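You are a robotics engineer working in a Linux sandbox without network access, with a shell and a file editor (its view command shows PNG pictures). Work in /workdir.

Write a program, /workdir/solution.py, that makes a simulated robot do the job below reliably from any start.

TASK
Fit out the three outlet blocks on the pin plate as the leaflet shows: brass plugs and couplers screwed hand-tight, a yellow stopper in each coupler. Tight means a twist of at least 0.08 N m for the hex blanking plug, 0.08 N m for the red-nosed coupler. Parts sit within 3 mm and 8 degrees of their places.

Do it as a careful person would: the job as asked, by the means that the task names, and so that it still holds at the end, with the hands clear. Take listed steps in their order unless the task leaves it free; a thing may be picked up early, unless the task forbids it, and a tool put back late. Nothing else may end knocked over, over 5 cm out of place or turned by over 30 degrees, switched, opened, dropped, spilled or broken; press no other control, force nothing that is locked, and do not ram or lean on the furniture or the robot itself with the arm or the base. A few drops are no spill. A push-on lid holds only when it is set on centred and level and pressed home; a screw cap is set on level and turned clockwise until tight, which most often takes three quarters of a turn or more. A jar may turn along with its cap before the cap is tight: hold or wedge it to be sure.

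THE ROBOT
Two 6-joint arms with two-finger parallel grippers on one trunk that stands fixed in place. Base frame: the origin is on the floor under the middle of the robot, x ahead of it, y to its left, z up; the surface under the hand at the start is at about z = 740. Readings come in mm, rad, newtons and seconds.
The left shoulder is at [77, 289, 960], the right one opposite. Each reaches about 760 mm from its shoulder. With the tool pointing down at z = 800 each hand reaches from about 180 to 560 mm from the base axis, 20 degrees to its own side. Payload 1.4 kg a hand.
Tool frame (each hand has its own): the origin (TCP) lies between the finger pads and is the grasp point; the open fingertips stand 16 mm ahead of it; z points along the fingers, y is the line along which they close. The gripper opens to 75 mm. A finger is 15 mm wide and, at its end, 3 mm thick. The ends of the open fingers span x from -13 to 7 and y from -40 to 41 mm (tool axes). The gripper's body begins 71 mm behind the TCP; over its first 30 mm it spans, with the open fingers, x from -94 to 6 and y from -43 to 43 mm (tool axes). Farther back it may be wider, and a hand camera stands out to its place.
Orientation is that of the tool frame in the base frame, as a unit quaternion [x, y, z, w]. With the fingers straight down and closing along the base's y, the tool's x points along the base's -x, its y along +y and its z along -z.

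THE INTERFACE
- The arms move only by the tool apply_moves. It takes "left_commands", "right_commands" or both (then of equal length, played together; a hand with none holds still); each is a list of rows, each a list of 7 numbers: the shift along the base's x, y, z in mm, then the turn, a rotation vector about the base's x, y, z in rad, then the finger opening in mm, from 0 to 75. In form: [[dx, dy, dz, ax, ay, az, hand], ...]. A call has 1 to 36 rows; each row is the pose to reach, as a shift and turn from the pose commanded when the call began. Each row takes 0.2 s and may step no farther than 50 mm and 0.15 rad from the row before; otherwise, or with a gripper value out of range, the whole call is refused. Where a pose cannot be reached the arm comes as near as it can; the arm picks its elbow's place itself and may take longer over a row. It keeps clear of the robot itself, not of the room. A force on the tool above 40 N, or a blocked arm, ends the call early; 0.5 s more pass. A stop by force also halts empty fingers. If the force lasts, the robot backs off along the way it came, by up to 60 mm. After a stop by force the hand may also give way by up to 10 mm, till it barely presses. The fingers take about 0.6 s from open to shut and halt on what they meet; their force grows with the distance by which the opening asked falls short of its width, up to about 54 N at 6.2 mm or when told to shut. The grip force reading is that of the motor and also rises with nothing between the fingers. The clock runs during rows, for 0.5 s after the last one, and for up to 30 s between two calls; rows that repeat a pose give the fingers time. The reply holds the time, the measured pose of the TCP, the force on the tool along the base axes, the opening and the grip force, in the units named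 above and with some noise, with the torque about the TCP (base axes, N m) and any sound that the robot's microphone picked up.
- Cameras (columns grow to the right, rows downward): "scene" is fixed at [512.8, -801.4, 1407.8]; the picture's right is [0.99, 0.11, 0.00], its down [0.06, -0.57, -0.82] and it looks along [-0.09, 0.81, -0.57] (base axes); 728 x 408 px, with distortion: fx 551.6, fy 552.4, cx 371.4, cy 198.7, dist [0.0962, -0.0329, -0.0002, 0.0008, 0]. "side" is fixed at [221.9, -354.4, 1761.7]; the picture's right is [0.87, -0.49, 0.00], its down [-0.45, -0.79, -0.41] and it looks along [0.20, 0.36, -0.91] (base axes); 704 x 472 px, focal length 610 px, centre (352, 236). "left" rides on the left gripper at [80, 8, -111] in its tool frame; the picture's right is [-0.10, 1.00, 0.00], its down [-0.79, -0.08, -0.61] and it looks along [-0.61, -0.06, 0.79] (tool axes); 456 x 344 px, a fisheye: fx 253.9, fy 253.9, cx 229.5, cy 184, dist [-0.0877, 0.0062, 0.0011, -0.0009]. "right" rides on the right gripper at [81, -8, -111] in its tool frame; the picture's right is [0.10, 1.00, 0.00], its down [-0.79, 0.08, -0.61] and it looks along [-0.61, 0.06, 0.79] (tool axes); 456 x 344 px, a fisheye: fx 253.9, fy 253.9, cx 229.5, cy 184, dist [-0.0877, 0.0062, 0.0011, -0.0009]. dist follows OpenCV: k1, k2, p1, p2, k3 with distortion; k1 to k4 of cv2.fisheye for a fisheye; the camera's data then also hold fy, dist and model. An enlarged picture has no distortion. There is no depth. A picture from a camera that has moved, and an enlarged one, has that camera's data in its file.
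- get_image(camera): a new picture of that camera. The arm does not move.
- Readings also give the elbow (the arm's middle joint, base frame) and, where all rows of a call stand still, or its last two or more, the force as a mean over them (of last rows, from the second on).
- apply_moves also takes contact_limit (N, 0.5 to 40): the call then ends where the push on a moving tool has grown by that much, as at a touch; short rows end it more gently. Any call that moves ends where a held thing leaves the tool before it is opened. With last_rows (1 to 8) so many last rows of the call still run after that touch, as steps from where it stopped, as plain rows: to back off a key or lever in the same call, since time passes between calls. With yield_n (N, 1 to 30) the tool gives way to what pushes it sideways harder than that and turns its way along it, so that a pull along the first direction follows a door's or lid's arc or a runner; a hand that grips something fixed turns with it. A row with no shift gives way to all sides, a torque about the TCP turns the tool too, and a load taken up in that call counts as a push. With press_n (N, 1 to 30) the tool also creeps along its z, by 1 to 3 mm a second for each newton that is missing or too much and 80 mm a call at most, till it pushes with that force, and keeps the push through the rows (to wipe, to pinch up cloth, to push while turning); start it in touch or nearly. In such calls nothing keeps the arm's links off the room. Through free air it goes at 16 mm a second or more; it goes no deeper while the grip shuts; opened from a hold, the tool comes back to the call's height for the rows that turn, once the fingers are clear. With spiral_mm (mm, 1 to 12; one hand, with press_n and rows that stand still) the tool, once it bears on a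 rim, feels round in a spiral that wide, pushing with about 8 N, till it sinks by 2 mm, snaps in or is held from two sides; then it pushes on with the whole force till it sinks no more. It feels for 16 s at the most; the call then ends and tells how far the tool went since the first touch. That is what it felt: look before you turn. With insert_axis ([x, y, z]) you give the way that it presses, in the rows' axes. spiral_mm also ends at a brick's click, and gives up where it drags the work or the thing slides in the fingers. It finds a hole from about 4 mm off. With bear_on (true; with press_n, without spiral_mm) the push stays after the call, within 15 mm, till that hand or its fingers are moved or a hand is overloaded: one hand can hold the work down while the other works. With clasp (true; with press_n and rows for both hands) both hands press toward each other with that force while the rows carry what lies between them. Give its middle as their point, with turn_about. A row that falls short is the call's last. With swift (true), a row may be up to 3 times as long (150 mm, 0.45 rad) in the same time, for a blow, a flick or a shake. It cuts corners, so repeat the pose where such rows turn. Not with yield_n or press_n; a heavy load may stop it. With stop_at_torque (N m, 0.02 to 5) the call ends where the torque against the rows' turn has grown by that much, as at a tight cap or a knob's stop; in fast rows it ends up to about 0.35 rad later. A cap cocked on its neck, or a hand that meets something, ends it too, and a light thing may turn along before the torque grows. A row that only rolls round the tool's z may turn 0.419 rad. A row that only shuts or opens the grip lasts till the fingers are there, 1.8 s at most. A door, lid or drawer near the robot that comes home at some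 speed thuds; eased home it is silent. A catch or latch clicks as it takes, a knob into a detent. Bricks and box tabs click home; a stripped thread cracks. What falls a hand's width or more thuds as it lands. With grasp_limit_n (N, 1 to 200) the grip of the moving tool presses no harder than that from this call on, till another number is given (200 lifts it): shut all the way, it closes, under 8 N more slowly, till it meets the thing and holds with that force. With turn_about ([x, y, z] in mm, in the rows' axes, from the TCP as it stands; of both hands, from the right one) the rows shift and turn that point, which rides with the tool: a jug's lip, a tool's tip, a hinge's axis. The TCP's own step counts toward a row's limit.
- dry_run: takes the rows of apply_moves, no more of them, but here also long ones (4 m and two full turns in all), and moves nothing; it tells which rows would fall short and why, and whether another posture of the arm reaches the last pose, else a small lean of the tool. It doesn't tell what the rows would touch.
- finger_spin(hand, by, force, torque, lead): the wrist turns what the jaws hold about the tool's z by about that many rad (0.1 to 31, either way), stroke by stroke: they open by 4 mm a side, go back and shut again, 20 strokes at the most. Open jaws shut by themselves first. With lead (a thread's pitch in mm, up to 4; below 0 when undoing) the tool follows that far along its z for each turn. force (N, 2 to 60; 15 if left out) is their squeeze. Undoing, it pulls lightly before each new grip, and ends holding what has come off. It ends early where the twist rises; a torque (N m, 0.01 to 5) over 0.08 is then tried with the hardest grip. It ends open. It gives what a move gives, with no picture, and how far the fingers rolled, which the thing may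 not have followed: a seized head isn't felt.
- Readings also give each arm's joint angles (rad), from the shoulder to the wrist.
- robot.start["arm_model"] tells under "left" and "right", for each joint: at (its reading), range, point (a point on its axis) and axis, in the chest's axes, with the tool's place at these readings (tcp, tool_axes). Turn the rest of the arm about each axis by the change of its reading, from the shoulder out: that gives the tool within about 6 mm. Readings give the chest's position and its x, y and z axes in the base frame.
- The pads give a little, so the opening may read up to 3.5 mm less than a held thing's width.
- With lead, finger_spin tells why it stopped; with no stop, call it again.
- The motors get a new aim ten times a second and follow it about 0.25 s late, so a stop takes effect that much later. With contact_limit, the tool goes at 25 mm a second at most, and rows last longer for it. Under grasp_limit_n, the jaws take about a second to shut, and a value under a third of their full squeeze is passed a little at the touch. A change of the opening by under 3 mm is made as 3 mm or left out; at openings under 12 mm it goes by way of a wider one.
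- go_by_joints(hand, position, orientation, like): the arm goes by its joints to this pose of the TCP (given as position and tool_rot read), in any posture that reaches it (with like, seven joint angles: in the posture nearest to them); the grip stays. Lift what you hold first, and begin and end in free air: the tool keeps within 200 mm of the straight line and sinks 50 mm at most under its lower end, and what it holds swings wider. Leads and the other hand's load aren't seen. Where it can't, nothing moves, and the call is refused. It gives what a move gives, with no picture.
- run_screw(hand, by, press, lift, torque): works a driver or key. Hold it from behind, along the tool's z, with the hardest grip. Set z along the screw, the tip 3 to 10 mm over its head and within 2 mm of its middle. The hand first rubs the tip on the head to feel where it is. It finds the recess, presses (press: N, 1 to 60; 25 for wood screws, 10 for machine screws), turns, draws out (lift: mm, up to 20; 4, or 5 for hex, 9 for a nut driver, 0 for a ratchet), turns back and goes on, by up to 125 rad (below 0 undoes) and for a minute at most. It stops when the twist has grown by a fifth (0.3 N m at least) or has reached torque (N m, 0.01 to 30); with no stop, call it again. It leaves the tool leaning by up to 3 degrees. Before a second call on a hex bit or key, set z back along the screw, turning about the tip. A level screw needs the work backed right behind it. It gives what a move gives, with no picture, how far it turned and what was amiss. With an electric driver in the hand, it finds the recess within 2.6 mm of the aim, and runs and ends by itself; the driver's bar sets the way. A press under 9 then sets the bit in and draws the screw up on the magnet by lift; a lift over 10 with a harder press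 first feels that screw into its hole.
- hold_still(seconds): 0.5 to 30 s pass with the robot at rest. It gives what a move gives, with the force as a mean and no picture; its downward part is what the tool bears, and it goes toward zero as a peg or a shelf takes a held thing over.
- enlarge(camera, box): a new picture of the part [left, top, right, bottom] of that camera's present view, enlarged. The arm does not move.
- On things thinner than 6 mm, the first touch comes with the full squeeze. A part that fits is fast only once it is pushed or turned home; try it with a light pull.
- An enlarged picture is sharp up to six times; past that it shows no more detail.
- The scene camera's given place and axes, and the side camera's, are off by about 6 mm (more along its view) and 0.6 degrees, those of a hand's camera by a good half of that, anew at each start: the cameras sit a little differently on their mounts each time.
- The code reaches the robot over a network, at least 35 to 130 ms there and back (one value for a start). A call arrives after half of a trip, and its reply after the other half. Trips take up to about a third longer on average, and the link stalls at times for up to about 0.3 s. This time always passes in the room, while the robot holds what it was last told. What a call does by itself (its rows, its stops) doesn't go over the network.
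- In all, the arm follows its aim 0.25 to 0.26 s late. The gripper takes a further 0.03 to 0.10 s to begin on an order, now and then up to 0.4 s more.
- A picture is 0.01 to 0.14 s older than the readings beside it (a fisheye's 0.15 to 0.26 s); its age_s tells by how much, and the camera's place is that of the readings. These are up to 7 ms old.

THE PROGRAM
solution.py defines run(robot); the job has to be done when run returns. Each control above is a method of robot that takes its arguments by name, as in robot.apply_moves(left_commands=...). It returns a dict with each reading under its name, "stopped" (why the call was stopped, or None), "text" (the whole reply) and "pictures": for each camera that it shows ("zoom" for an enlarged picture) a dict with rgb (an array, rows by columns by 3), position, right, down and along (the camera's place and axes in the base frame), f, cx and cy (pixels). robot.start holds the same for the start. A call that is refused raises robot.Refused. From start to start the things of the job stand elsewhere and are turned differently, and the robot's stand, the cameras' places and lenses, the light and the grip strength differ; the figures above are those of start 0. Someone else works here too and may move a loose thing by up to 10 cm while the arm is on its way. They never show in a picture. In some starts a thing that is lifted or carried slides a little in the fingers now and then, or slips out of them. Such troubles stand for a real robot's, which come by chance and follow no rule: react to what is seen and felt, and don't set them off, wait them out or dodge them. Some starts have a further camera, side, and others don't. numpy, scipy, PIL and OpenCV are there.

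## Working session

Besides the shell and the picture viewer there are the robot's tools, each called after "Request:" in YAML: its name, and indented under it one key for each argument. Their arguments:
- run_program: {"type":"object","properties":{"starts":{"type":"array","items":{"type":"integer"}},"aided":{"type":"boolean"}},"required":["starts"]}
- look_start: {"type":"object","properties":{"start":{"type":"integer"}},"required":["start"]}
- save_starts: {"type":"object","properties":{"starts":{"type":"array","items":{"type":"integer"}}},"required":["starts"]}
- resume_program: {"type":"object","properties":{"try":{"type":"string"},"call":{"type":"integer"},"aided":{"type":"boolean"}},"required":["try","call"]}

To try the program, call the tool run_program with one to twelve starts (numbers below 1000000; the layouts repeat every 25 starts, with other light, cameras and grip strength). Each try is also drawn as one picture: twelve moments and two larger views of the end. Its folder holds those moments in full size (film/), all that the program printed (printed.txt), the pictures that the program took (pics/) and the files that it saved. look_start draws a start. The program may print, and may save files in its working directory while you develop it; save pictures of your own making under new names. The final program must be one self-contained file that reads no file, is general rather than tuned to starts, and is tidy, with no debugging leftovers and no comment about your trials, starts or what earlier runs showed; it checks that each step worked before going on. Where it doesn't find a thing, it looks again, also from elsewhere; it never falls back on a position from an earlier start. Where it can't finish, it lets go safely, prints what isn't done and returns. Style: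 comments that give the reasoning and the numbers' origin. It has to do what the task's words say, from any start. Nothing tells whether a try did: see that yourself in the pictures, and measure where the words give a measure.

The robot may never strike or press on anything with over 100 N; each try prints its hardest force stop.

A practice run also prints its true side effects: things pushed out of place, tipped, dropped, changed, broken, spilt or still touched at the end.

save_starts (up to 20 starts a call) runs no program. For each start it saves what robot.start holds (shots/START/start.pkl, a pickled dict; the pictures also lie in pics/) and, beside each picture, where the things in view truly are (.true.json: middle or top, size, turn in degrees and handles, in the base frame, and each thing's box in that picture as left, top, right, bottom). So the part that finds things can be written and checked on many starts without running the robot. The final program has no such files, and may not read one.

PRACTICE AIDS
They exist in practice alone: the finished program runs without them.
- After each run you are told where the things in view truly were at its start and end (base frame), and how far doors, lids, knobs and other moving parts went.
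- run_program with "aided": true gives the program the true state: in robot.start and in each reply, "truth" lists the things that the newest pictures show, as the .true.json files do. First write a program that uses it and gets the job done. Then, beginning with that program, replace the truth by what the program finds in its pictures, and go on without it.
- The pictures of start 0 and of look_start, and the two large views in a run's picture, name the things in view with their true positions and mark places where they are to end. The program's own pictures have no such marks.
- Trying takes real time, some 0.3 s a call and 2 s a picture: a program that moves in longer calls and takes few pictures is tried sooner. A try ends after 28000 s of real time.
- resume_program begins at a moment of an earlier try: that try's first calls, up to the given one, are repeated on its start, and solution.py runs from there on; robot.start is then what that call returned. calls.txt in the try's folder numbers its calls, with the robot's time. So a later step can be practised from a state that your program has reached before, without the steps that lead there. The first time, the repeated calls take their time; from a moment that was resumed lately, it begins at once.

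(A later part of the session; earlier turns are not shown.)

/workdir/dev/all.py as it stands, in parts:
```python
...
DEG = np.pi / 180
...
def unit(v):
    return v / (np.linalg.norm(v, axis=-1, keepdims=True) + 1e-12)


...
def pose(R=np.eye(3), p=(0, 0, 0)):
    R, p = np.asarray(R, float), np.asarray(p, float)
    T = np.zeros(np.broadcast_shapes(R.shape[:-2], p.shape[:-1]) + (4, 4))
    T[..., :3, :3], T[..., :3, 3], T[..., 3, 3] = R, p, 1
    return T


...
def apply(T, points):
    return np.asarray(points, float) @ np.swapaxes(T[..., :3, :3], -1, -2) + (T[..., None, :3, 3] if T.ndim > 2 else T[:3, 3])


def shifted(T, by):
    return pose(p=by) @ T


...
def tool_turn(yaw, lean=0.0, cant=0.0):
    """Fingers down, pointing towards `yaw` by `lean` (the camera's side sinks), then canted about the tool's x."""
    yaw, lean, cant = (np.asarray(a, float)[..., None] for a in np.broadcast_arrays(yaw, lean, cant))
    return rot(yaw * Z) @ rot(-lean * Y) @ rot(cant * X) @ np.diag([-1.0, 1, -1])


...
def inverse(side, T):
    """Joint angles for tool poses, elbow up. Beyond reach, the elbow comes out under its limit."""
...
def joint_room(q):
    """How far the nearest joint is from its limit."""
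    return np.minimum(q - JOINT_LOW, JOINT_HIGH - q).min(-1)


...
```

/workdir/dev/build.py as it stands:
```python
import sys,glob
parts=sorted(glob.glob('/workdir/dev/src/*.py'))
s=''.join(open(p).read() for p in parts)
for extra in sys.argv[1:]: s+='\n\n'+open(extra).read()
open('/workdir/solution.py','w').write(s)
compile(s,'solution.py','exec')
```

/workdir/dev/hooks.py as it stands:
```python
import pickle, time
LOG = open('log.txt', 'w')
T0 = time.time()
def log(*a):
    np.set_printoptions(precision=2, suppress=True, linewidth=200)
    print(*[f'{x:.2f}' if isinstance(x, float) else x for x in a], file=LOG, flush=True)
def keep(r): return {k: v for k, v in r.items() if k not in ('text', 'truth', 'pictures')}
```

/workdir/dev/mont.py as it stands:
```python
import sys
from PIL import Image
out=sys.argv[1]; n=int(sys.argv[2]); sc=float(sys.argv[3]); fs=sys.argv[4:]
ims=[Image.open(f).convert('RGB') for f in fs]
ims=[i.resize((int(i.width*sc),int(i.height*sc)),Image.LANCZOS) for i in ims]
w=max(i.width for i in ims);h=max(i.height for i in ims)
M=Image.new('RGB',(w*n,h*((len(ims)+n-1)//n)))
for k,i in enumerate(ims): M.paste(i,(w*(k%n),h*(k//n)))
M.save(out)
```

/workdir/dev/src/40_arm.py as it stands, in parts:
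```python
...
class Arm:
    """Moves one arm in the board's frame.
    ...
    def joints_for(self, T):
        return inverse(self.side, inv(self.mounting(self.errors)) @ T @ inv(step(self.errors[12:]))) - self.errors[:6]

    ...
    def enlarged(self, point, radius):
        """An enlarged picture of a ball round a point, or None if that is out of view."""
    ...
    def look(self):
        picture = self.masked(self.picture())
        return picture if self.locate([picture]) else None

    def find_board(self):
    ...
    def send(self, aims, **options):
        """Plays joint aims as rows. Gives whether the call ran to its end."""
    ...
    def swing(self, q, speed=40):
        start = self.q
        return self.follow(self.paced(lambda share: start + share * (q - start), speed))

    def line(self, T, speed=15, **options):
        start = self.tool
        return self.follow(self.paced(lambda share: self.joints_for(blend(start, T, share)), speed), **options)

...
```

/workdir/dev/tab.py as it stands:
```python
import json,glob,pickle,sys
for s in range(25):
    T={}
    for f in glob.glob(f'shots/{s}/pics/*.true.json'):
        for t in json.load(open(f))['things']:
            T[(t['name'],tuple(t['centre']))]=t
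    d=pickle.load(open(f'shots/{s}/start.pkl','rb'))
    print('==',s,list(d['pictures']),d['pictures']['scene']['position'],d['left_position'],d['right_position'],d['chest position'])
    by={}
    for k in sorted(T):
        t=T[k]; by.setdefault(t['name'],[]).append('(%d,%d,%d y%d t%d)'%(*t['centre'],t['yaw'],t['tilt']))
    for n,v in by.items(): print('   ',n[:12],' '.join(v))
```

```bash
cd /workdir && cat runs/008_start0/log.txt; head -40 runs/008_start0/calls.txt; ls runs/008_start0/pics | head -80; python3 dev/tab.py | head -60
```

```text
board True 548 0.90
arrive [-2.15 -0.4   0.65] [ 0.27  0.51 -0.4   0.21 -0.19 -0.43] [ 1.  1. -1. -1. -1. -1.]
 look True 447 0.87 [4.52 4.62 1.03] [-0.09 -0.    0.06]
arrive [ 0.28 -1.83  2.11] [-0.09  0.4   0.11  0.33  0.23  0.2 ] [-1.  1.  1.  1.  1.  1.]
 look True 316 0.84 [ 0.48  0.4  -0.46] [ 0.16  0.03 -0.33]
arrive [-1.17 -1.38 -1.23] [ 0.21  1.   -0.86  0.32 -0.27 -0.18] [ 1.  1. -1. -1. -1. -1.]
 look True 303 0.80 [-0.62  1.27  0.63] [ 0.03 -0.1   0.07]
arrive [-1.92  1.21 -0.39] [ 0.1   0.55 -0.25  0.08  0.3   0.2 ] [ 1.  1. -1. -1.  1.  1.]
 look True 408 0.87 [-1.18 -2.31  0.24] [ 0.    0.1  -0.03]
(0, 0, 0) [-0.3 -1.7  0.5] [-3.  -0.9 -4.5] [ 1.3 -0.1  2.6] [-0.4  1.2 -0.3] [-0.6 -0.3 -2.9] [-1.2  0.   0.2] | seen [ 0.4  -0.69 -0.47] [ 0.08 -0.46 -1.05  0.6   0.26 -0.06]
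(0, 1, 0) [1.  0.  0.8] [-0.7  0.7 -0.4] [1.1 0.2 0.3] [ 0.  -0.1  1.6] [-0.9 -0.4  0.1] [0.5 0.8 2.2] | seen [-0.48  0.46  0.2 ] [-0.15  0.81 -0.62  0.3  -0.46 -0.39]
(0, 2, 0) [0.3 1.1 0.1] [ 0.2 -0.5 -0.2] [-0.8 -0.2 -0.2] [ 1.5 -0.8 -0. ] [-0.8  0.9  0.2] [1.7 1.1 0.2] | seen [-0.15  0.2   0.13] [-0.03  0.68 -0.43  0.21 -0.11 -0.22]
(0, 3, 0) [-1.6 -1.  -0.1] [1.  0.1 0.4] [-2.4 -1.4 -3.4] [ 0.9  0.2 -1.9] [-0.7 -0.9 -0.6] [0.7 1.  1.8] | seen [ 0.59 -0.83  0.16] [-0.1   0.19 -0.36  0.21 -0.43 -0.4 ]
(0, 2, 0) [ 0.2  0.2 -0.3] [-0.5  0.3  2. ] [-0.   0.6  1.7] [-0.2  0.3  0.3] [ 0.1 -0.1 -0.1] | seen [-0.32  0.32 -0.01] [-0.17  0.73 -0.47  0.25 -0.16 -0.2 ]
(0, 1, 0) [ 1.4 -0.1  0. ] [-1.3  0.7 -3.4] [ 0.2 -0.3  1.3] [-0.2  0.5 -0.8] [ 0.4 -0.5 -0.7] [-1.3  0.1  0.2] | seen [-0.13  0.16 -0.2 ] [-0.26 -0.84 -0.04 -0.1  -0.18 -0.31]
(0, 0, 0) [ 0.8 -0.1 -0.6] [ 0.4 -0.7  0.6] [0.7 0.2 0.2] [-3.2 -1.5 -3.4] [-0.  -0.2  0.3] [3.1 1.6 4. ] | seen [-0.51  0.46  0.21] [-0.15  0.2   0.04 -0.05 -0.49  0.01]
(0, -2, 0) [-1.5 -0.8 -2.7] [0.7 0.9 2.5] [1.2 0.1 0.2] [-1.3 -1.   0.1] [2.1 1.3 0.2] [-0.7 -0.8 -1. ] [0.1 0.7 1. ] | seen [ 0.59 -0.82 -0.2 ] [ 0.03 -0.53 -0.22  0.25  0.14  0.16]
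(0, 2, 0) [ 0.9 -0.2  1.6] [-1.1  1.3 -2. ] [ 0.5 -0.8 -2. ] [-2.4 -1.  -2.4] [3.3 2.6 3.8] [-2.2 -2.5 -2.5] [ 0.6 -0.   1.6] | seen [ 0.65 -0.89  0.11] [ 0.05 -0.06  0.24 -0.36 -0.01 -0.31]
(1, 2, 0) [0.9 1.  1.6] [0.2 0.1 0.9] [-0.8 -0.5  0.1] [-0.   0.6 -2.1] [ 0.  -1.8 -0.1] [-0.6  0.1 -1.5] | seen [ 0.26 -0.16 -0.01] [ 0.19 -0.64 -0.   -0.05  0.15  0.3 ]
(2, 2, 0) [-1.8  0.  -1.5] [0.4 0.6 2.5] [ 1.   0.7 -0.3] [ 0.3 -0.   0.4] [ 0.6 -0.4 -0.2] [-1.8  1.   0.6] | seen [ 0.25 -1.01 -0.14] [ 0.08  0.5  -0.74  0.45 -0.17  0.39]
(1, 2, 0) [1.2 0.8 0.3] [-0.1  0.6 -0.5] [-1.8 -1.5 -1.2] [ 0.5 -0.2 -0.3] [-0.   2.   1.5] [ 0.9 -0.9 -1.3] | seen [-0.89  1.24  0.1 ] [-0.16 -0.72  0.04  0.15  0.32 -0.5 ]
(-1, 2, 0) [-2.9 -2.1 -1.8] [2.4 2.4 2.5] [-0.5 -1.  -1.2] [ 1.4 -0.   3.2] [-1.5  0.1 -1.7] [ 1.  -0.5  2.6] | seen [-0.36  0.32  0.27] [-0.09  0.37 -0.09 -0.2   0.36 -0.28]
(-1, 2, 2) [ 0.3  0.6 -1.4] [ 0.2 -1.1 -1.8] [-0.3  1.2  1.7] [0.5 0.6 1.7] [1.  0.9 1.5] [-1.5 -1.8 -4.2] | seen [-0.11  0.4  -0.05] [-0.13 -0.57  0.02  0.06 -0.2  -0.26]
(-1, 2, 0) [-0.9  0.8  1.6] [-0.1  0.1 -1.6] [-0.8 -1.2 -1. ] [ 0.3 -0.3  1.5] [ 0.6 -0.9  0.8] [0.4 1.3 0.3] | seen [ 1.17 -1.44  0.02] [ 0.01 -0.23 -0.19  0.03 -0.36 -0.21]
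(-1, 2, -3) [ 1.8 -0.2  2.2] [-0.8 -1.7 -3.2] [2.  0.9 3.3] [ 0.2  0.3 -0.7] [-0.6 -0.6 -2.5] [-1.1  0.  -0.4] | seen [ 0.25 -0.87 -0.17] [ 0.18 -0.65 -0.44  0.37  0.08 -0.22]
(5, -5, -13) [-0.8  0.7 -0.3] [-0.9  0.3 -0.5] [ 1.8 -0.2  0.3] [-2.7 -0.1 -4.4] [-0.6 -0.6 -0.8] [0.5 0.  0.1] [0.1 0.  0.2] | seen [-0.35  0.64 -0.13] [-0.03 -0.86  0.04 -0.05  0.23  0.43]
(5, -5, -23) [0.6 0.7 2.1] [-0.2 -0.3 -0.9] [ 0.1  0.8 -1.2] [ 0.1 -1.2 -0.9] [ 1.9  1.8 -0.6] [-1.5 -0.8 -1.1] [ 1.   0.1 -0.6] | seen [-0.25  0.48  0.09] [-0.06 -0.82 -0.29  0.42  0.32  0.33]
(5, -5, 0) [-0.7 -0.3 -4.3] [ 0.2 -0.6  1.8] [0.7 0.2 1.5] [-1.1 -1.  -2.6] [0.  0.8 1.1] [ 1.1 -0.3  1.5] [-0.3  0.4  1. ] | seen [-0.17  0.39  0.13] [ 0.04  0.39  0.28 -0.24 -0.02 -0.05]
1 4.1 s apply_moves
2 7.9 s apply_moves
3 8.0 s get_image
4 10.6 s apply_moves
5 10.7 s get_image
6 14.9 s apply_moves
7 15.0 s get_image
8 20.8 s apply_moves
9 20.9 s get_image
10 25.1 s apply_moves
11 25.2 s get_image
12 26.4 s apply_moves
13 27.6 s apply_moves
14 28.8 s apply_moves
15 30.0 s apply_moves
16 31.2 s apply_moves
17 32.4 s apply_moves
18 32.4 s get_image
19 33.7 s apply_moves
20 34.9 s apply_moves
21 36.0 s apply_moves
22 37.2 s apply_moves
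23 38.4 s apply_moves
24 39.6 s apply_moves
25 39.7 s get_image
26 40.9 s apply_moves
27 42.1 s apply_moves
28 43.3 s apply_moves
29 44.5 s apply_moves
30 45.7 s apply_moves
31 46.9 s apply_moves
32 47.0 s get_image
33 48.2 s apply_moves
34 49.4 s apply_moves
35 50.6 s apply_moves
36 51.8 s apply_moves
37 53.0 s apply_moves
38 54.1 s apply_moves
39 54.2 s get_image
40 55.4 s apply_moves
000_left.json
000_left.png
000_right.json
000_right.png
000_scene.json
000_scene.png
000_side.json
000_side.png
004_right.json
004_right.png
006_right.json
006_right.png
009_right.json
009_right.png
012_right.json
012_right.png
014_right.json
014_right.png
023_right.json
023_right.png
031_right.json
031_right.png
039_right.json
039_right.png
047_right.json
047_right.png
054_right.json
054_right.png
062_right.json
062_right.png
071_right.json
071_right.png
080_right.json
080_right.png
090_right.json
090_right.png
098_right.json
098_right.png
106_right.json
106_right.png
114_right.json
114_right.png
122_right.json
122_right.png
131_right.json
131_right.png
139_right.json
139_right.png
147_right.json
147_right.png
156_right.json
156_right.png
165_right.json
165_right.png
174_right.json
174_right.png
177_right.json
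177_right.png
178_zoom.json
178_zoom.png
183_right.json
183_right.png
184_zoom.json
184_zoom.png
189_right.json
189_right.png
190_zoom.json
190_zoom.png
194_right.json
194_right.png
195_zoom.json
195_zoom.png
200_right.json
200_right.png
201_zoom.json
201_zoom.png
206_right.json
206_right.png
207_zoom.json
207_zoom.png
== 0 ['scene', 'right', 'left', 'side'] [ 512.8 -801.4 1407.8] [316.0, 104.5, 970.8] [251.8, -471.0, 1013.7] [-0.0, -0.1, 960.0]
    hex blanking (395,-250,763 y-90 t0) (532,-111,763 y153 t0) (544,-7,763 y80 t0)
    outlet block (730,12,873 y-83 t0)
    outlet parts (395,35,749 y-90 t0)
    pin plate (437,35,762 y-90 t0)
    red-nosed co (480,-195,777 y-90 t0) (527,-251,762 y-11 t91) (551,-169,760 y86 t118)
    twin-port ou (267,216,765 y33 t0) (468,235,765 y0 t0) (468,322,765 y0 t0)
    yellow dust  (225,-190,749 y-95 t0) (310,-250,761 y-90 t0) (310,-195,761 y-90 t0)
== 1 ['scene', 'right', 'left', 'side'] [ 776.4 -282.1 1554.7] [296.0, 153.5, 970.4] [315.9, -110.0, 970.8] [0.2, 0.1, 960.1]
    hex blanking (270,-133,763 y-83 t0) (395,-95,763 y-90 t0) (578,-32,751 y86 t0)
    outlet parts (395,135,749 y-90 t0)
    pin plate (437,135,762 y-90 t0)
    red-nosed co (481,-211,756 y166 t69) (530,-142,761 y157 t89) (543,25,762 y35 t90)
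    twin-port ou (276,186,765 y60 t0) (468,335,765 y0 t0) (468,422,765 y0 t0)
    yellow dust  (291,54,761 y41 t0) (310,-150,761 y-90 t0) (310,-95,761 y-90 t0)
== 2 ['scene', 'right', 'left', 'side'] [ 191.6 -478.8 1567.2] [342.7, 195.6, 969.9] [266.9, -70.4, 1012.6] [-0.1, -0.1, 960.0]
    hex blanking (274,51,763 y-149 t0) (525,-58,763 y106 t0) (565,-2,749 y-172 t90)
    outlet block (732,89,873 y-88 t0)
    outlet parts (395,85,749 y-90 t0)
    pin plate (437,85,762 y-90 t0)
    red-nosed co (479,-146,777 y73 t0) (514,-237,761 y-80 t89) (578,79,750 y79 t91)
    twin-port ou (261,141,765 y-166 t0) (468,285,765 y0 t0) (468,372,765 y0 t0)
    yellow dust  (300,-58,761 y-165 t0) (310,-200,761 y-90 t0) (320,20,761 y159 t0)
== 3 ['scene', 'right', 'left', 'side'] [ 650.9 -588.9 1503.9] [272.1, 32.0, 970.8] [289.1, -267.2, 1033.2] [-0.0, 0.0, 960.0]
    hex blanking (395,-350,763 y-90 t0) (396,-239,763 y113 t0) (543,-127,763 y-178 t0)
    outlet parts (395,-65,749 y-90 t0)
    pin plate (437,-65,762 y-90 t0)
    red-nosed co (233,-351,757 y-131 t109) (531,-197,762 y-28 t91) (573,-268,749 y-128 t89)
    twin-port ou (289,244,765 y-146 t0) (468,135,765 y0 t0) (468,222,765 y0 t0)
    yellow dust  (228,-297,749 y27 t0) (255,-239,761 y-118 t0) (310,-350,761 y-90 t0)
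== 4 ['scene', 'right', 'left', 'side'] [ 321.1 -837.2 1375.7] [260.3, 85.2, 996.7] [340.6, -197.1, 969.5] [-0.1, -0.1, 960.0]
    hex blanking (445,-295,763 y-90 t0) (518,-386,763 y27 t0) (570,-104,763 y28 t0)
    outlet parts (445,-65,749 y-90 t0)
    pin plate (487,-65,762 y-90 t0)
    red-nosed co (583,-325,762 y162 t91) (607,-388,758 y110 t111) (608,-192,757 y107 t110)
    twin-port ou (353,126,765 y-94 t0) (518,135,765 y0 t0) (518,222,765 y0 t0)
    yellow dust  (285,-249,749 y-79 t0) (348,-165,761 y139 t0) (360,-350,761 y-90 t0)
== 5 ['scene', 'right', 'left', 'side'] [ 220.8  725.4 1453.1] [274.0, 187.6, 1015.8] [286.1, -429.4, 968.0] [0.1, 0.2, 959.9]
    hex blanking (445,-40,763 y-90 t0) (626,-171,749 y-97 t90) (627,69,751 y33 t0)
    outlet parts (445,135,749 y-90 t0)
    pin plate (487,135,762 y-90 t0)
    red-nosed co (311,-105,762 y23 t91) (593,28,762 y25 t90) (618,-102,750 y-151 t91)
    twin-port ou (315,278,765 y21 t0) (518,335,765 y0 t0) (518,422,765 y0 t0)
    yellow dust  (355,-2,761 y-103 t0) (360,-150,761 y-90 t0) (404,76,761 y108 t0)
== 6 ['scene', 'right', 'left', 'side'] [ 335.4 -617.7 1579.8] [287.5, 170.5, 1004.9] [285.3, -429.6, 968.0] [0.0, -0.1, 959.9]
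    hex blanking (265,48,749 y-84 t90) (570,-5,763 y92 t0) (609,-20,751 y80 t0)
    outlet parts (445,85,749 y-90 t0)
    pin plate (487,85,762 y-90 t0)
    red-nosed co (553,-241,762 y89 t91) (582,46,762 y-155 t91) (591,-98,762 y60 t90)
    twin-port ou (392,353,765 y15 t0) (518,285,765 y0 t0) (518,372,765 y0 t0)
    yellow dust  (343,-34,761 y98 t0) (360,-200,761 y-90 t0) (384,-7,761 y-170 t0)
== 7 ['scene', 'right', 'left', 'side'] [ 664.2 -782.9 1348. ] [317.6, 103.8, 970.7] [240.1, -487.9, 1008.3] [-0.0, -0.2, 959.8]
    hex blanking (539,-240,763 y-138 t0) (543,-311,763 y-150 t0) (587,-196,751 y108 t180)
    outlet parts (395,-15,749 y-90 t0)
    pin plate (437,-15,762 y-90 t0)
    red-nosed co (480,-300,777 y-90 t0) (551,-138,760 y94 t118) (575,-26,750 y114 t91)
    twin-port ou (303,281,765 y86 t0) (468,185,765 y0 t0) (468,272,765 y0 t0)
    yellow dust  (264,-204,761 y162 t0) (265,-135,761 y-1 t0) (310,-300,761 y-90 t0)
== 8 ['scene', 'right', 'left', 'side'] [  287.6 -1018.4  1525.6] [312.5, 242.7, 969.6] [267.1, -50.5, 971.0] [0.1, -0.2, 959.9]
    hex blanking (345,-200,763 y-90 t0) (345,-90,763 y-90 t0) (489,-121,763 y37 t0)
```

View /workdir/start0/pics/000_side.png

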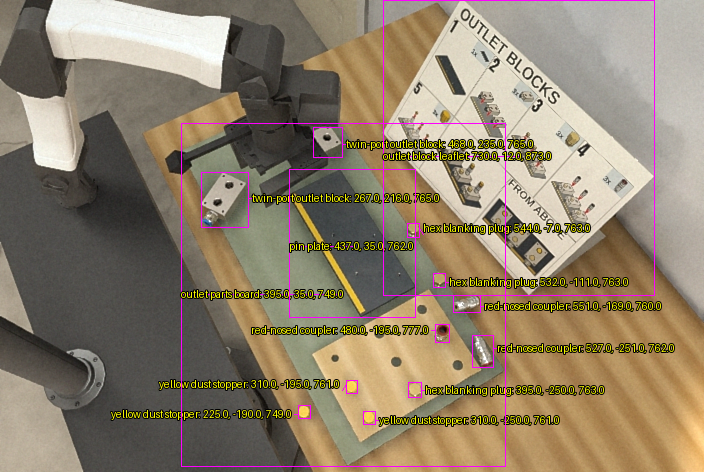

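View /workdir/start0/pics/000_scene.png

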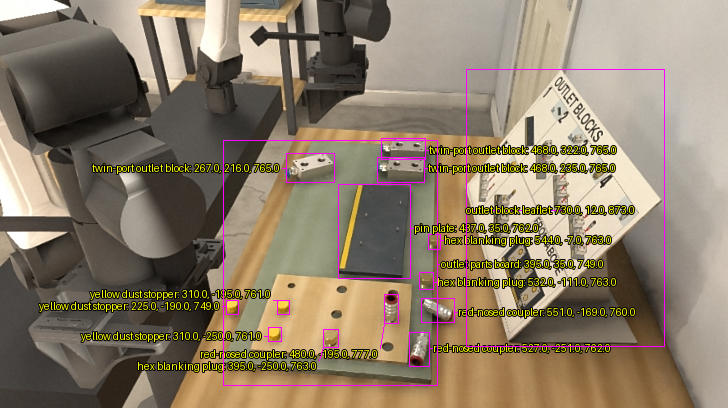

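```bash
cd /workdir && ls runs/008_start0/pics/*zoom.png runs/004_start0/pics/*zoom.png && python3 dev/mont.py /tmp/m.png 3 1 runs/008_start0/pics/*zoom.png; cat runs/008_start0/pics/178_zoom.json | head -50; cat runs/008_start0/printed.txt | tail -20
```

```text
runs/004_start0/pics/001_zoom.png
runs/004_start0/pics/002_zoom.png
runs/004_start0/pics/003_zoom.png
runs/004_start0/pics/004_zoom.png
runs/004_start0/pics/005_zoom.png
runs/004_start0/pics/006_zoom.png
runs/004_start0/pics/007_zoom.png
runs/004_start0/pics/008_zoom.png
runs/004_start0/pics/009_zoom.png
runs/004_start0/pics/010_zoom.png
runs/004_start0/pics/011_zoom.png
runs/004_start0/pics/012_zoom.png
runs/004_start0/pics/013_zoom.png
runs/004_start0/pics/014_zoom.png
runs/004_start0/pics/015_zoom.png
runs/008_start0/pics/178_zoom.png
runs/008_start0/pics/184_zoom.png
runs/008_start0/pics/190_zoom.png
runs/008_start0/pics/195_zoom.png
runs/008_start0/pics/201_zoom.png
runs/008_start0/pics/207_zoom.png
runs/008_start0/pics/212_zoom.png
runs/008_start0/pics/218_zoom.png
runs/008_start0/pics/224_zoom.png
  File "solution.py", line 633, in run
    R.swing(R.joints_for(shifted(T, (0, 0, 40)))); R.line(T); ok = R.look()
                                                   ~~~~~~^^^
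  File "solution.py", line 579, in line
    return self.follow(self.paced(lambda share: self.joints_for(blend(start, T, share)), speed), **options)
           ~~~~~~~~~~~^^^^^^^^^^^^^^^^^^^^^^^^^^^^^^^^^^^^^^^^^^^^^^^^^^^^^^^^^^^^^^^^^^^^^^^^^^^^^^^^^^^^^
  File "solution.py", line 560, in follow
    if not self.send(aims[first:first + 36], **options):
           ~~~~~~~~~^^^^^^^^^^^^^^^^^^^^^^^^^^^^^^^^^^^
  File "solution.py", line 547, in send
    self.reply = self.read(self.robot.apply_moves(**{self.hand + "_commands": np.round(rows, 4).tolist()}, **options))
                           ~~~~~~~~~~~~~~~~~~~~~~^^^^^^^^^^^^^^^^^^^^^^^^^^^^^^^^^^^^^^^^^^^^^^^^^^^^^^^^^^^^^^^^^^^^
           ~~~~~~~~~~~~^^
Refused: row 1 steps farther than a row can; nothing moved
```

View /tmp/m.png

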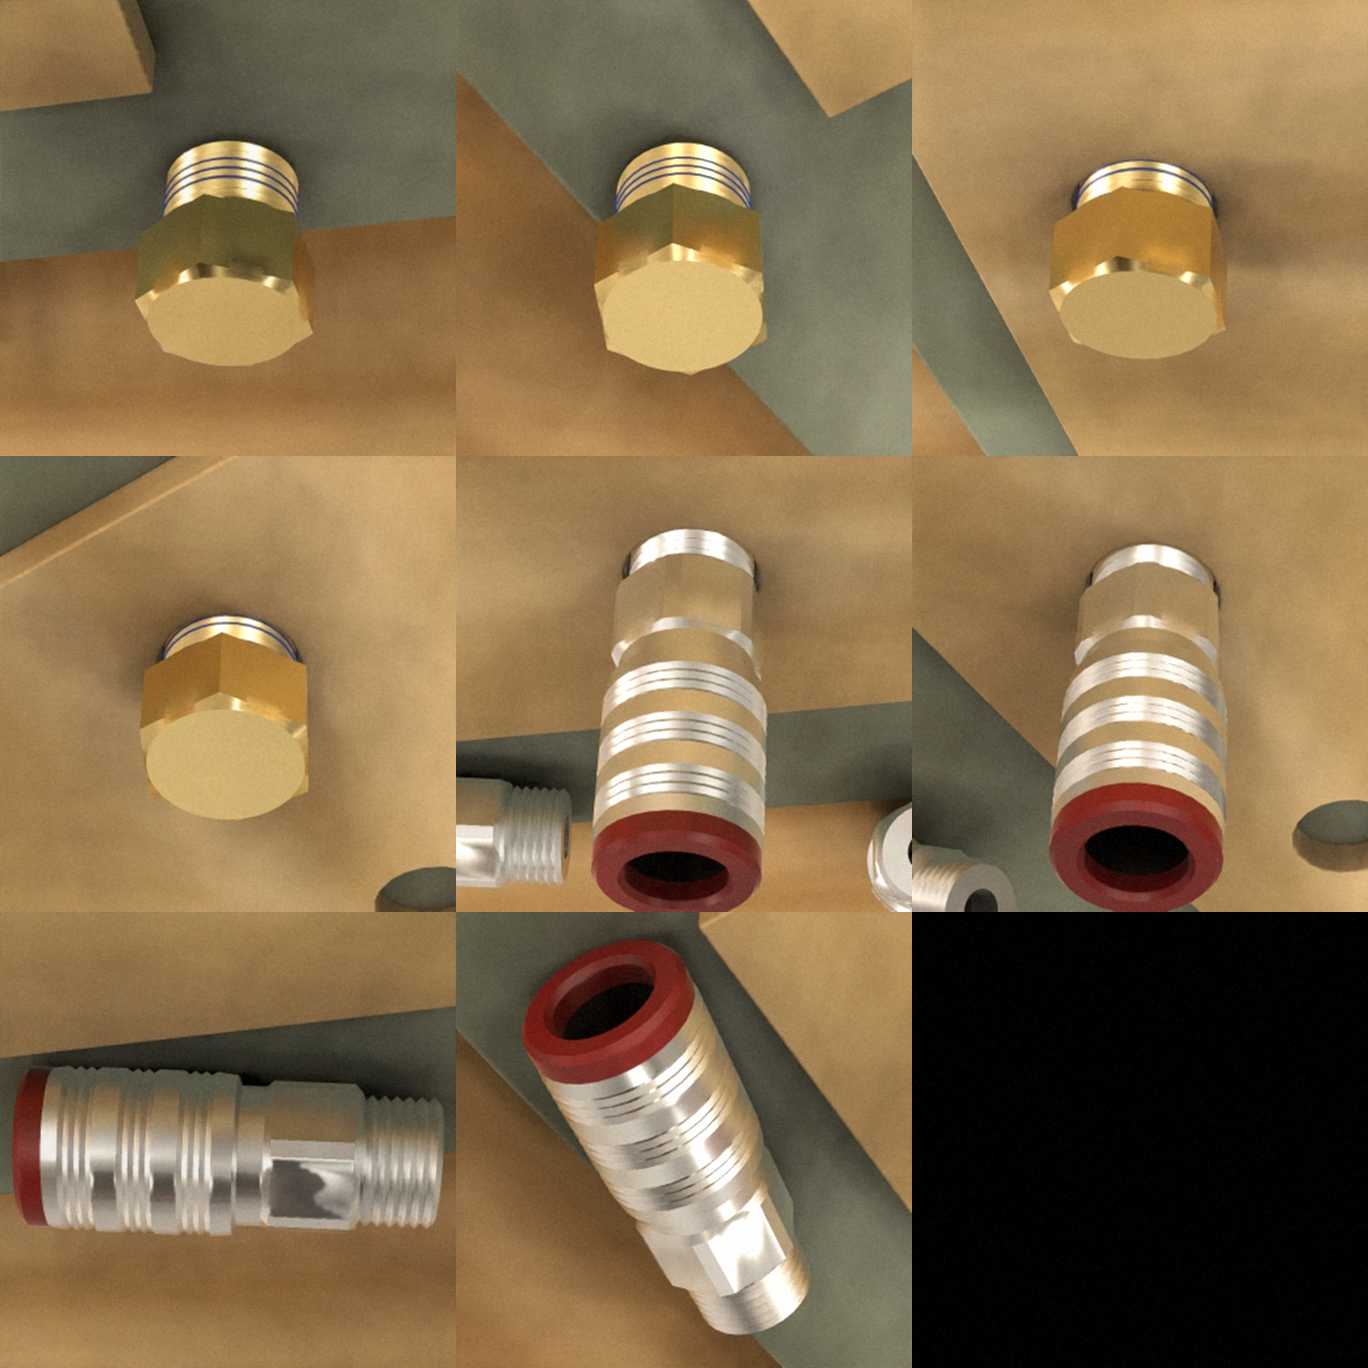

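```bash
cd /workdir && python3 dev/mont.py /tmp/m.png 4 0.7 runs/004_start0/pics/*zoom.png; python3 - <<'E'
import json,glob
for f in sorted(glob.glob('shots/0/pics/*side.true.json')):
    d=json.load(open(f)); 
    print(d.keys())
    for t in d['things']: print(t)
E
```

```text
dict_keys(['time_s', 'things'])
{'name': 'twin-port outlet block', 'centre': [468.0, 235.0, 765.0], 'size': [100.0, 51.0, 26.0], 'yaw': 0.0, 'tilt': 0, 'foot_top_z': [752.0, 778.0], 'box': [313, 127, 342, 157]}
{'name': 'yellow dust stopper', 'centre': [225.0, -190.0, 749.0], 'size': [18.0, 18.0, 19.0], 'yaw': -95.0, 'tilt': 0, 'foot_top_z': [740.0, 759.0], 'box': [298, 405, 310, 418]}
{'name': 'twin-port outlet block', 'centre': [468.0, 322.0, 765.0], 'size': [100.0, 51.0, 26.0], 'yaw': 0.0, 'tilt': 0, 'foot_top_z': [752.0, 778.0]}
{'name': 'yellow dust stopper', 'centre': [310.0, -195.0, 761.0], 'size': [18.0, 18.0, 19.0], 'yaw': -90.0, 'tilt': 0, 'foot_top_z': [752.0, 771.0], 'box': [346, 380, 357, 393]}
{'name': 'twin-port outlet block', 'centre': [267.0, 216.0, 765.0], 'size': [100.0, 51.0, 26.0], 'yaw': 33.0, 'tilt': 0, 'foot_top_z': [752.0, 778.0], 'box': [201, 172, 248, 227]}
{'name': 'yellow dust stopper', 'centre': [310.0, -250.0, 761.0], 'size': [18.0, 18.0, 19.0], 'yaw': -90.0, 'tilt': 0, 'foot_top_z': [752.0, 771.0], 'box': [363, 411, 375, 424]}
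{'name': 'hex blanking plug', 'centre': [544.0, -7.0, 763.0], 'size': [19.0, 22.0, 22.0], 'yaw': 80.0, 'tilt': 0, 'foot_top_z': [752.0, 774.0], 'box': [407, 223, 419, 237]}
{'name': 'red-nosed coupler', 'centre': [551.0, -169.0, 760.0], 'size': [20.0, 20.0, 50.0], 'yaw': 86.0, 'tilt': 118, 'foot_top_z': [740.0, 780.0], 'box': [453, 295, 480, 312]}
{'name': 'hex blanking plug', 'centre': [532.0, -111.0, 763.0], 'size': [19.0, 22.0, 22.0], 'yaw': 153.0, 'tilt': 0, 'foot_top_z': [752.0, 774.0], 'box': [433, 273, 445, 287]}
{'name': 'red-nosed coupler', 'centre': [480.0, -195.0, 777.0], 'size': [20.0, 20.0, 50.0], 'yaw': -90.0, 'tilt': 0, 'foot_top_z': [752.0, 802.0], 'box': [435, 324, 449, 342]}
{'name': 'hex blanking plug', 'centre': [395.0, -250.0, 763.0], 'size': [19.0, 22.0, 22.0], 'yaw': -90.0, 'tilt': 0, 'foot_top_z': [752.0, 774.0], 'box': [408, 382, 421, 397]}
{'name': 'red-nosed coupler', 'centre': [527.0, -251.0, 762.0], 'size': [20.0, 20.0, 50.0], 'yaw': -11.0, 'tilt': 91, 'foot_top_z': [752.0, 772.0], 'box': [472, 335, 493, 367]}
{'name': 'outlet parts board', 'centre': [395.0, 35.0, 749.0], 'size': [660.0, 300.0, 18.0], 'yaw': -90.0, 'tilt': 0, 'foot_top_z': [740.0, 758.0], 'box': [181, 123, 505, 466]}
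{'name': 'pin plate', 'centre': [437.0, 35.0, 762.0], 'size': [270.0, 110.0, 20.0], 'yaw': -90.0, 'tilt': 0, 'foot_top_z': [752.0, 772.0], 'box': [289, 169, 415, 317]}
{'name': 'outlet block leaflet', 'centre': [730.0, 12.0, 873.0], 'size': [420.0, 193.0, 265.0], 'yaw': -83.0, 'tilt': 0, 'foot_top_z': [740.0, 1005.0], 'box': [383, 0, 654, 295]}
```

View /tmp/m.png

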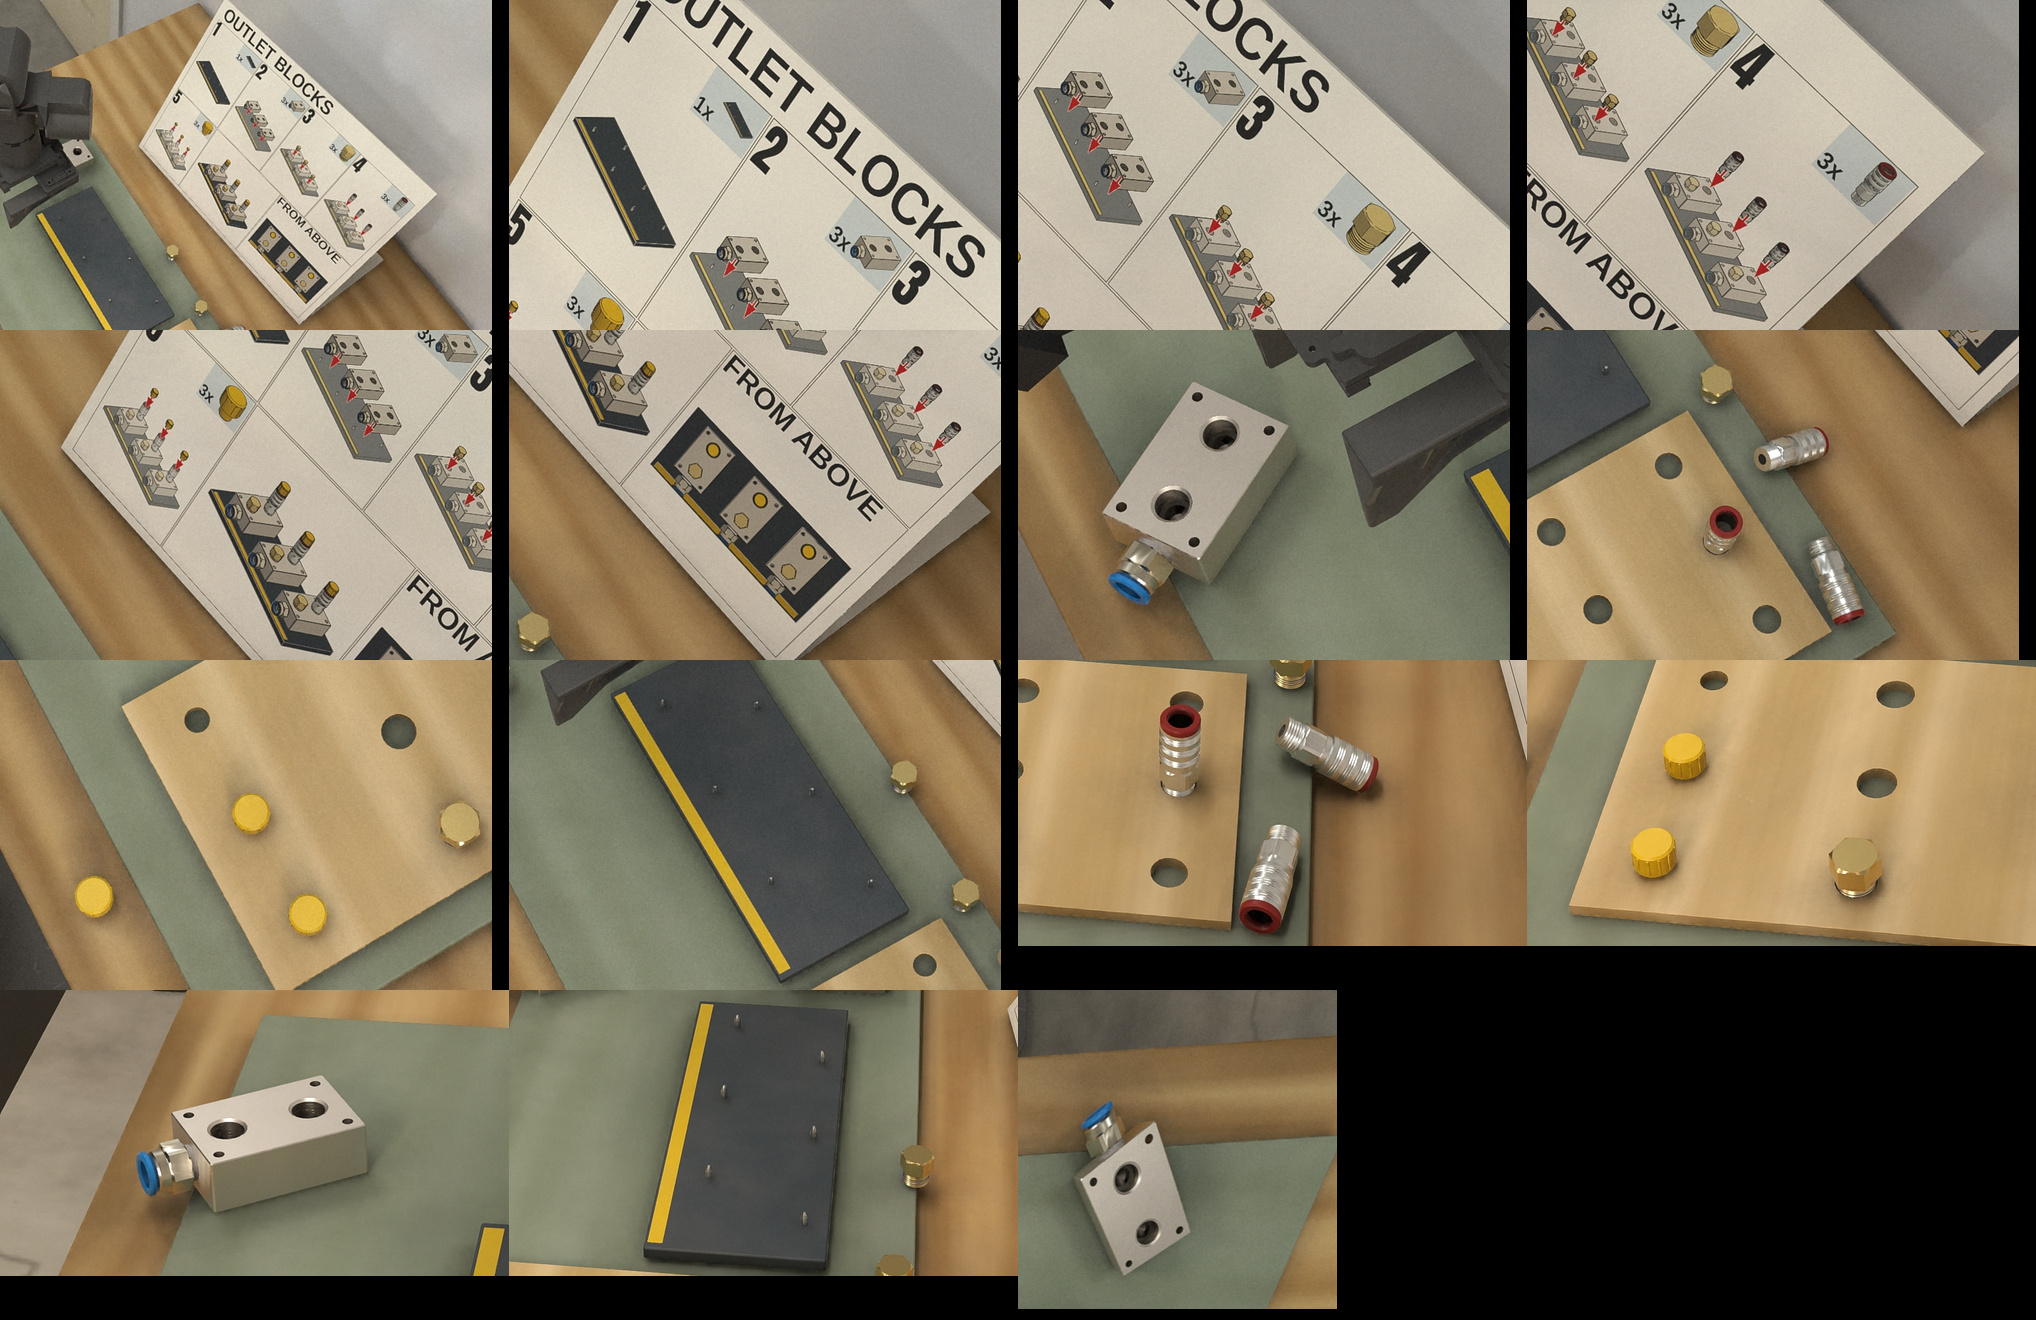

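```bash
cd /workdir && cat > dev/e2.py <<'E'
def run(robot):
    L, R = Arm(robot, 'left'), Arm(robot, 'right')
    tr = {t['name']: t for t in robot.start['truth']}
    board = np.array(tr['outlet parts board']['centre']) * [1, 1, 0]
    L.swing(inverse(1, pose(tool_turn(0), [250, 450, 1000])))
    R.swing(inverse(-1, pose(tool_turn(0), [330, -150, 960])))
    log('board', R.find_board(), R.fit.count, R.fit.share)
    T = pose(tool_turn(0.3, .3), (30, -60, 850))
    R.swing(R.joints_for(T)); R.look()
    D = []
    def go(aim, n=1, tag=''):
        R.send([aim] * n); D.append((tag, n, R.aim.copy(), R.q.copy(), R.force, R.torque, R.reply['time_s'], R.reply['right_joint angles']))
    for j in range(6):
        for d in [.15] * 6 + [-.15] * 12 + [.15] * 8 + [0]:
            go(R.aim + np.eye(6)[j] * d * DEG, 1 if d else 15, f'j{j}')
    rng = np.random.default_rng(0); a0 = R.aim.copy()
    for i in range(70):
        go(a0 + rng.normal(size=6) * .6 * DEG, 1 + i % 3, 'rand')
    pickle.dump(D, open('resp.pkl', 'wb'))
    shots = []
    for t in [t for t in robot.start['truth'] if t['name'].startswith('yellow')]:
        c = np.array(t['centre']) - board
        for a in ((-.3, .55),):
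            T = pose(tool_turn(*a), c) @ pose(p=(0, 0, -55))
            if joint_room(R.joints_for(T)) < .1 or c[0] > 150: continue
            R.swing(R.joints_for(shifted(T, (0, 0, 40)))); R.line(T); ok = R.look()
            z = R.enlarged(c, 26)
            if z is not None and ok: shots.append((t, c, z.rgb, z.focal, z.centre, z.eye))
            R.line(shifted(T, (0, 0, 40)))
    pickle.dump(shots, open('parts.pkl', 'wb'))
    sc = robot.start['pictures']['scene']; G = []
    P = np.array([380, -330, 930.]); v = unit(P - sc['position'])
    for axis in 'yx':
        if axis == 'y': y = v; x = -unit(np.cross(v, Z)); z = np.cross(x, y)
        else:
            y = unit(np.cross(Z, v)); x = -v; z = np.cross(x, y)
            if z[2] > 0: y, z = -y, -z
        T = pose(np.c_[x, y, z], P - board)
        log('side view', joint_room(R.joints_for(T)))
        if joint_room(R.joints_for(T)) < 0: continue
        R.grip = 0 if axis == 'y' else 20
        R.swing(R.joints_for(T))
        for c, half in ((apply(R.tool, [-10, 0, -60]), 62), (apply(R.tool, [-10, 0, -10]), 34)):
            d = c + board - sc['position']; u = sc['cx'] + sc['f'] * (d @ sc['right']) / (d @ sc['along']); w = sc['cy'] + sc['f'] * (d @ sc['down']) / (d @ sc['along'])
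            box = np.clip([u - half * 1.5, w - half, u + half * 1.5, w + half], 0, [728, 408, 728, 408]).astype(int).tolist()
            G.append((shifted(R.tool, board), R.opening, robot.enlarge(camera='scene', box=box)['pictures']['zoom']))
    pickle.dump(G, open('grip.pkl', 'wb'))
E
python3 dev/build.py dev/hooks.py dev/e2.py
```

```text
(no output)
```

Request:
run_program:
  starts: [0]
  aided: true

```text
start 0: the program ran to its end; ended at 253 s after 258 calls; force stops 0; side effects: none; picture: runs/009_start0/film.png
truly, at the start (base frame, mm): twin-port outlet block middle [468.0, 235.0, 765.0], turned 0.0 degrees; yellow dust stopper middle [225.0, -190.0, 749.0], turned -95.0 degrees; twin-port outlet block middle [468.0, 322.0, 765.0], turned 0.0 degrees; yellow dust stopper middle [310.0, -195.0, 761.0], turned -90.0 degrees; twin-port outlet block middle [267.0, 216.0, 765.0], turned 33.0 degrees; yellow dust stopper middle [310.0, -250.0, 761.0], turned -90.0 degrees; hex blanking plug middle [544.0, -7.0, 763.0], turned 80.0 degrees; red-nosed coupler middle [551.0, -169.0, 760.0], turned 86.0 degrees; hex blanking plug middle [532.0, -111.0, 763.0], turned 153.0 degrees; red-nosed coupler middle [480.0, -195.0, 777.0], turned -90.0 degrees; hex blanking plug middle [395.0, -250.0, 763.0], turned -90.0 degrees; red-nosed coupler middle [527.0, -251.0, 762.0], turned -11.0 degrees; outlet parts board middle [395.0, 35.0, 749.0], turned -90.0 degrees; pin plate middle [437.0, 35.0, 762.0], turned -90.0 degrees; outlet block leaflet middle [730.0, 12.0, 873.0], turned -83.0 degrees
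truly, at the end (base frame, mm): twin-port outlet block middle [468.0, 235.0, 765.0], turned 0.0 degrees; yellow dust stopper middle [225.0, -190.0, 749.0], turned -95.0 degrees; twin-port outlet block middle [468.0, 322.0, 765.0], turned 0.0 degrees; yellow dust stopper middle [310.0, -195.0, 761.0], turned -90.0 degrees; twin-port outlet block middle [267.0, 216.0, 765.0], turned 33.0 degrees; yellow dust stopper middle [310.0, -250.0, 761.0], turned -90.0 degrees; hex blanking plug middle [544.0, -7.0, 763.0], turned 80.0 degrees; red-nosed coupler middle [551.0, -169.0, 760.0], turned 86.0 degrees; hex blanking plug middle [532.0, -111.0, 763.0], turned 153.0 degrees; red-nosed coupler middle [480.0, -195.0, 777.0], turned -90.0 degrees; hex blanking plug middle [395.0, -250.0, 763.0], turned -90.0 degrees; red-nosed coupler middle [527.0, -251.0, 762.0], turned -11.0 degrees; outlet parts board middle [395.0, 35.0, 749.0], turned -90.0 degrees; pin plate middle [437.0, 35.0, 762.0], turned -90.0 degrees
```

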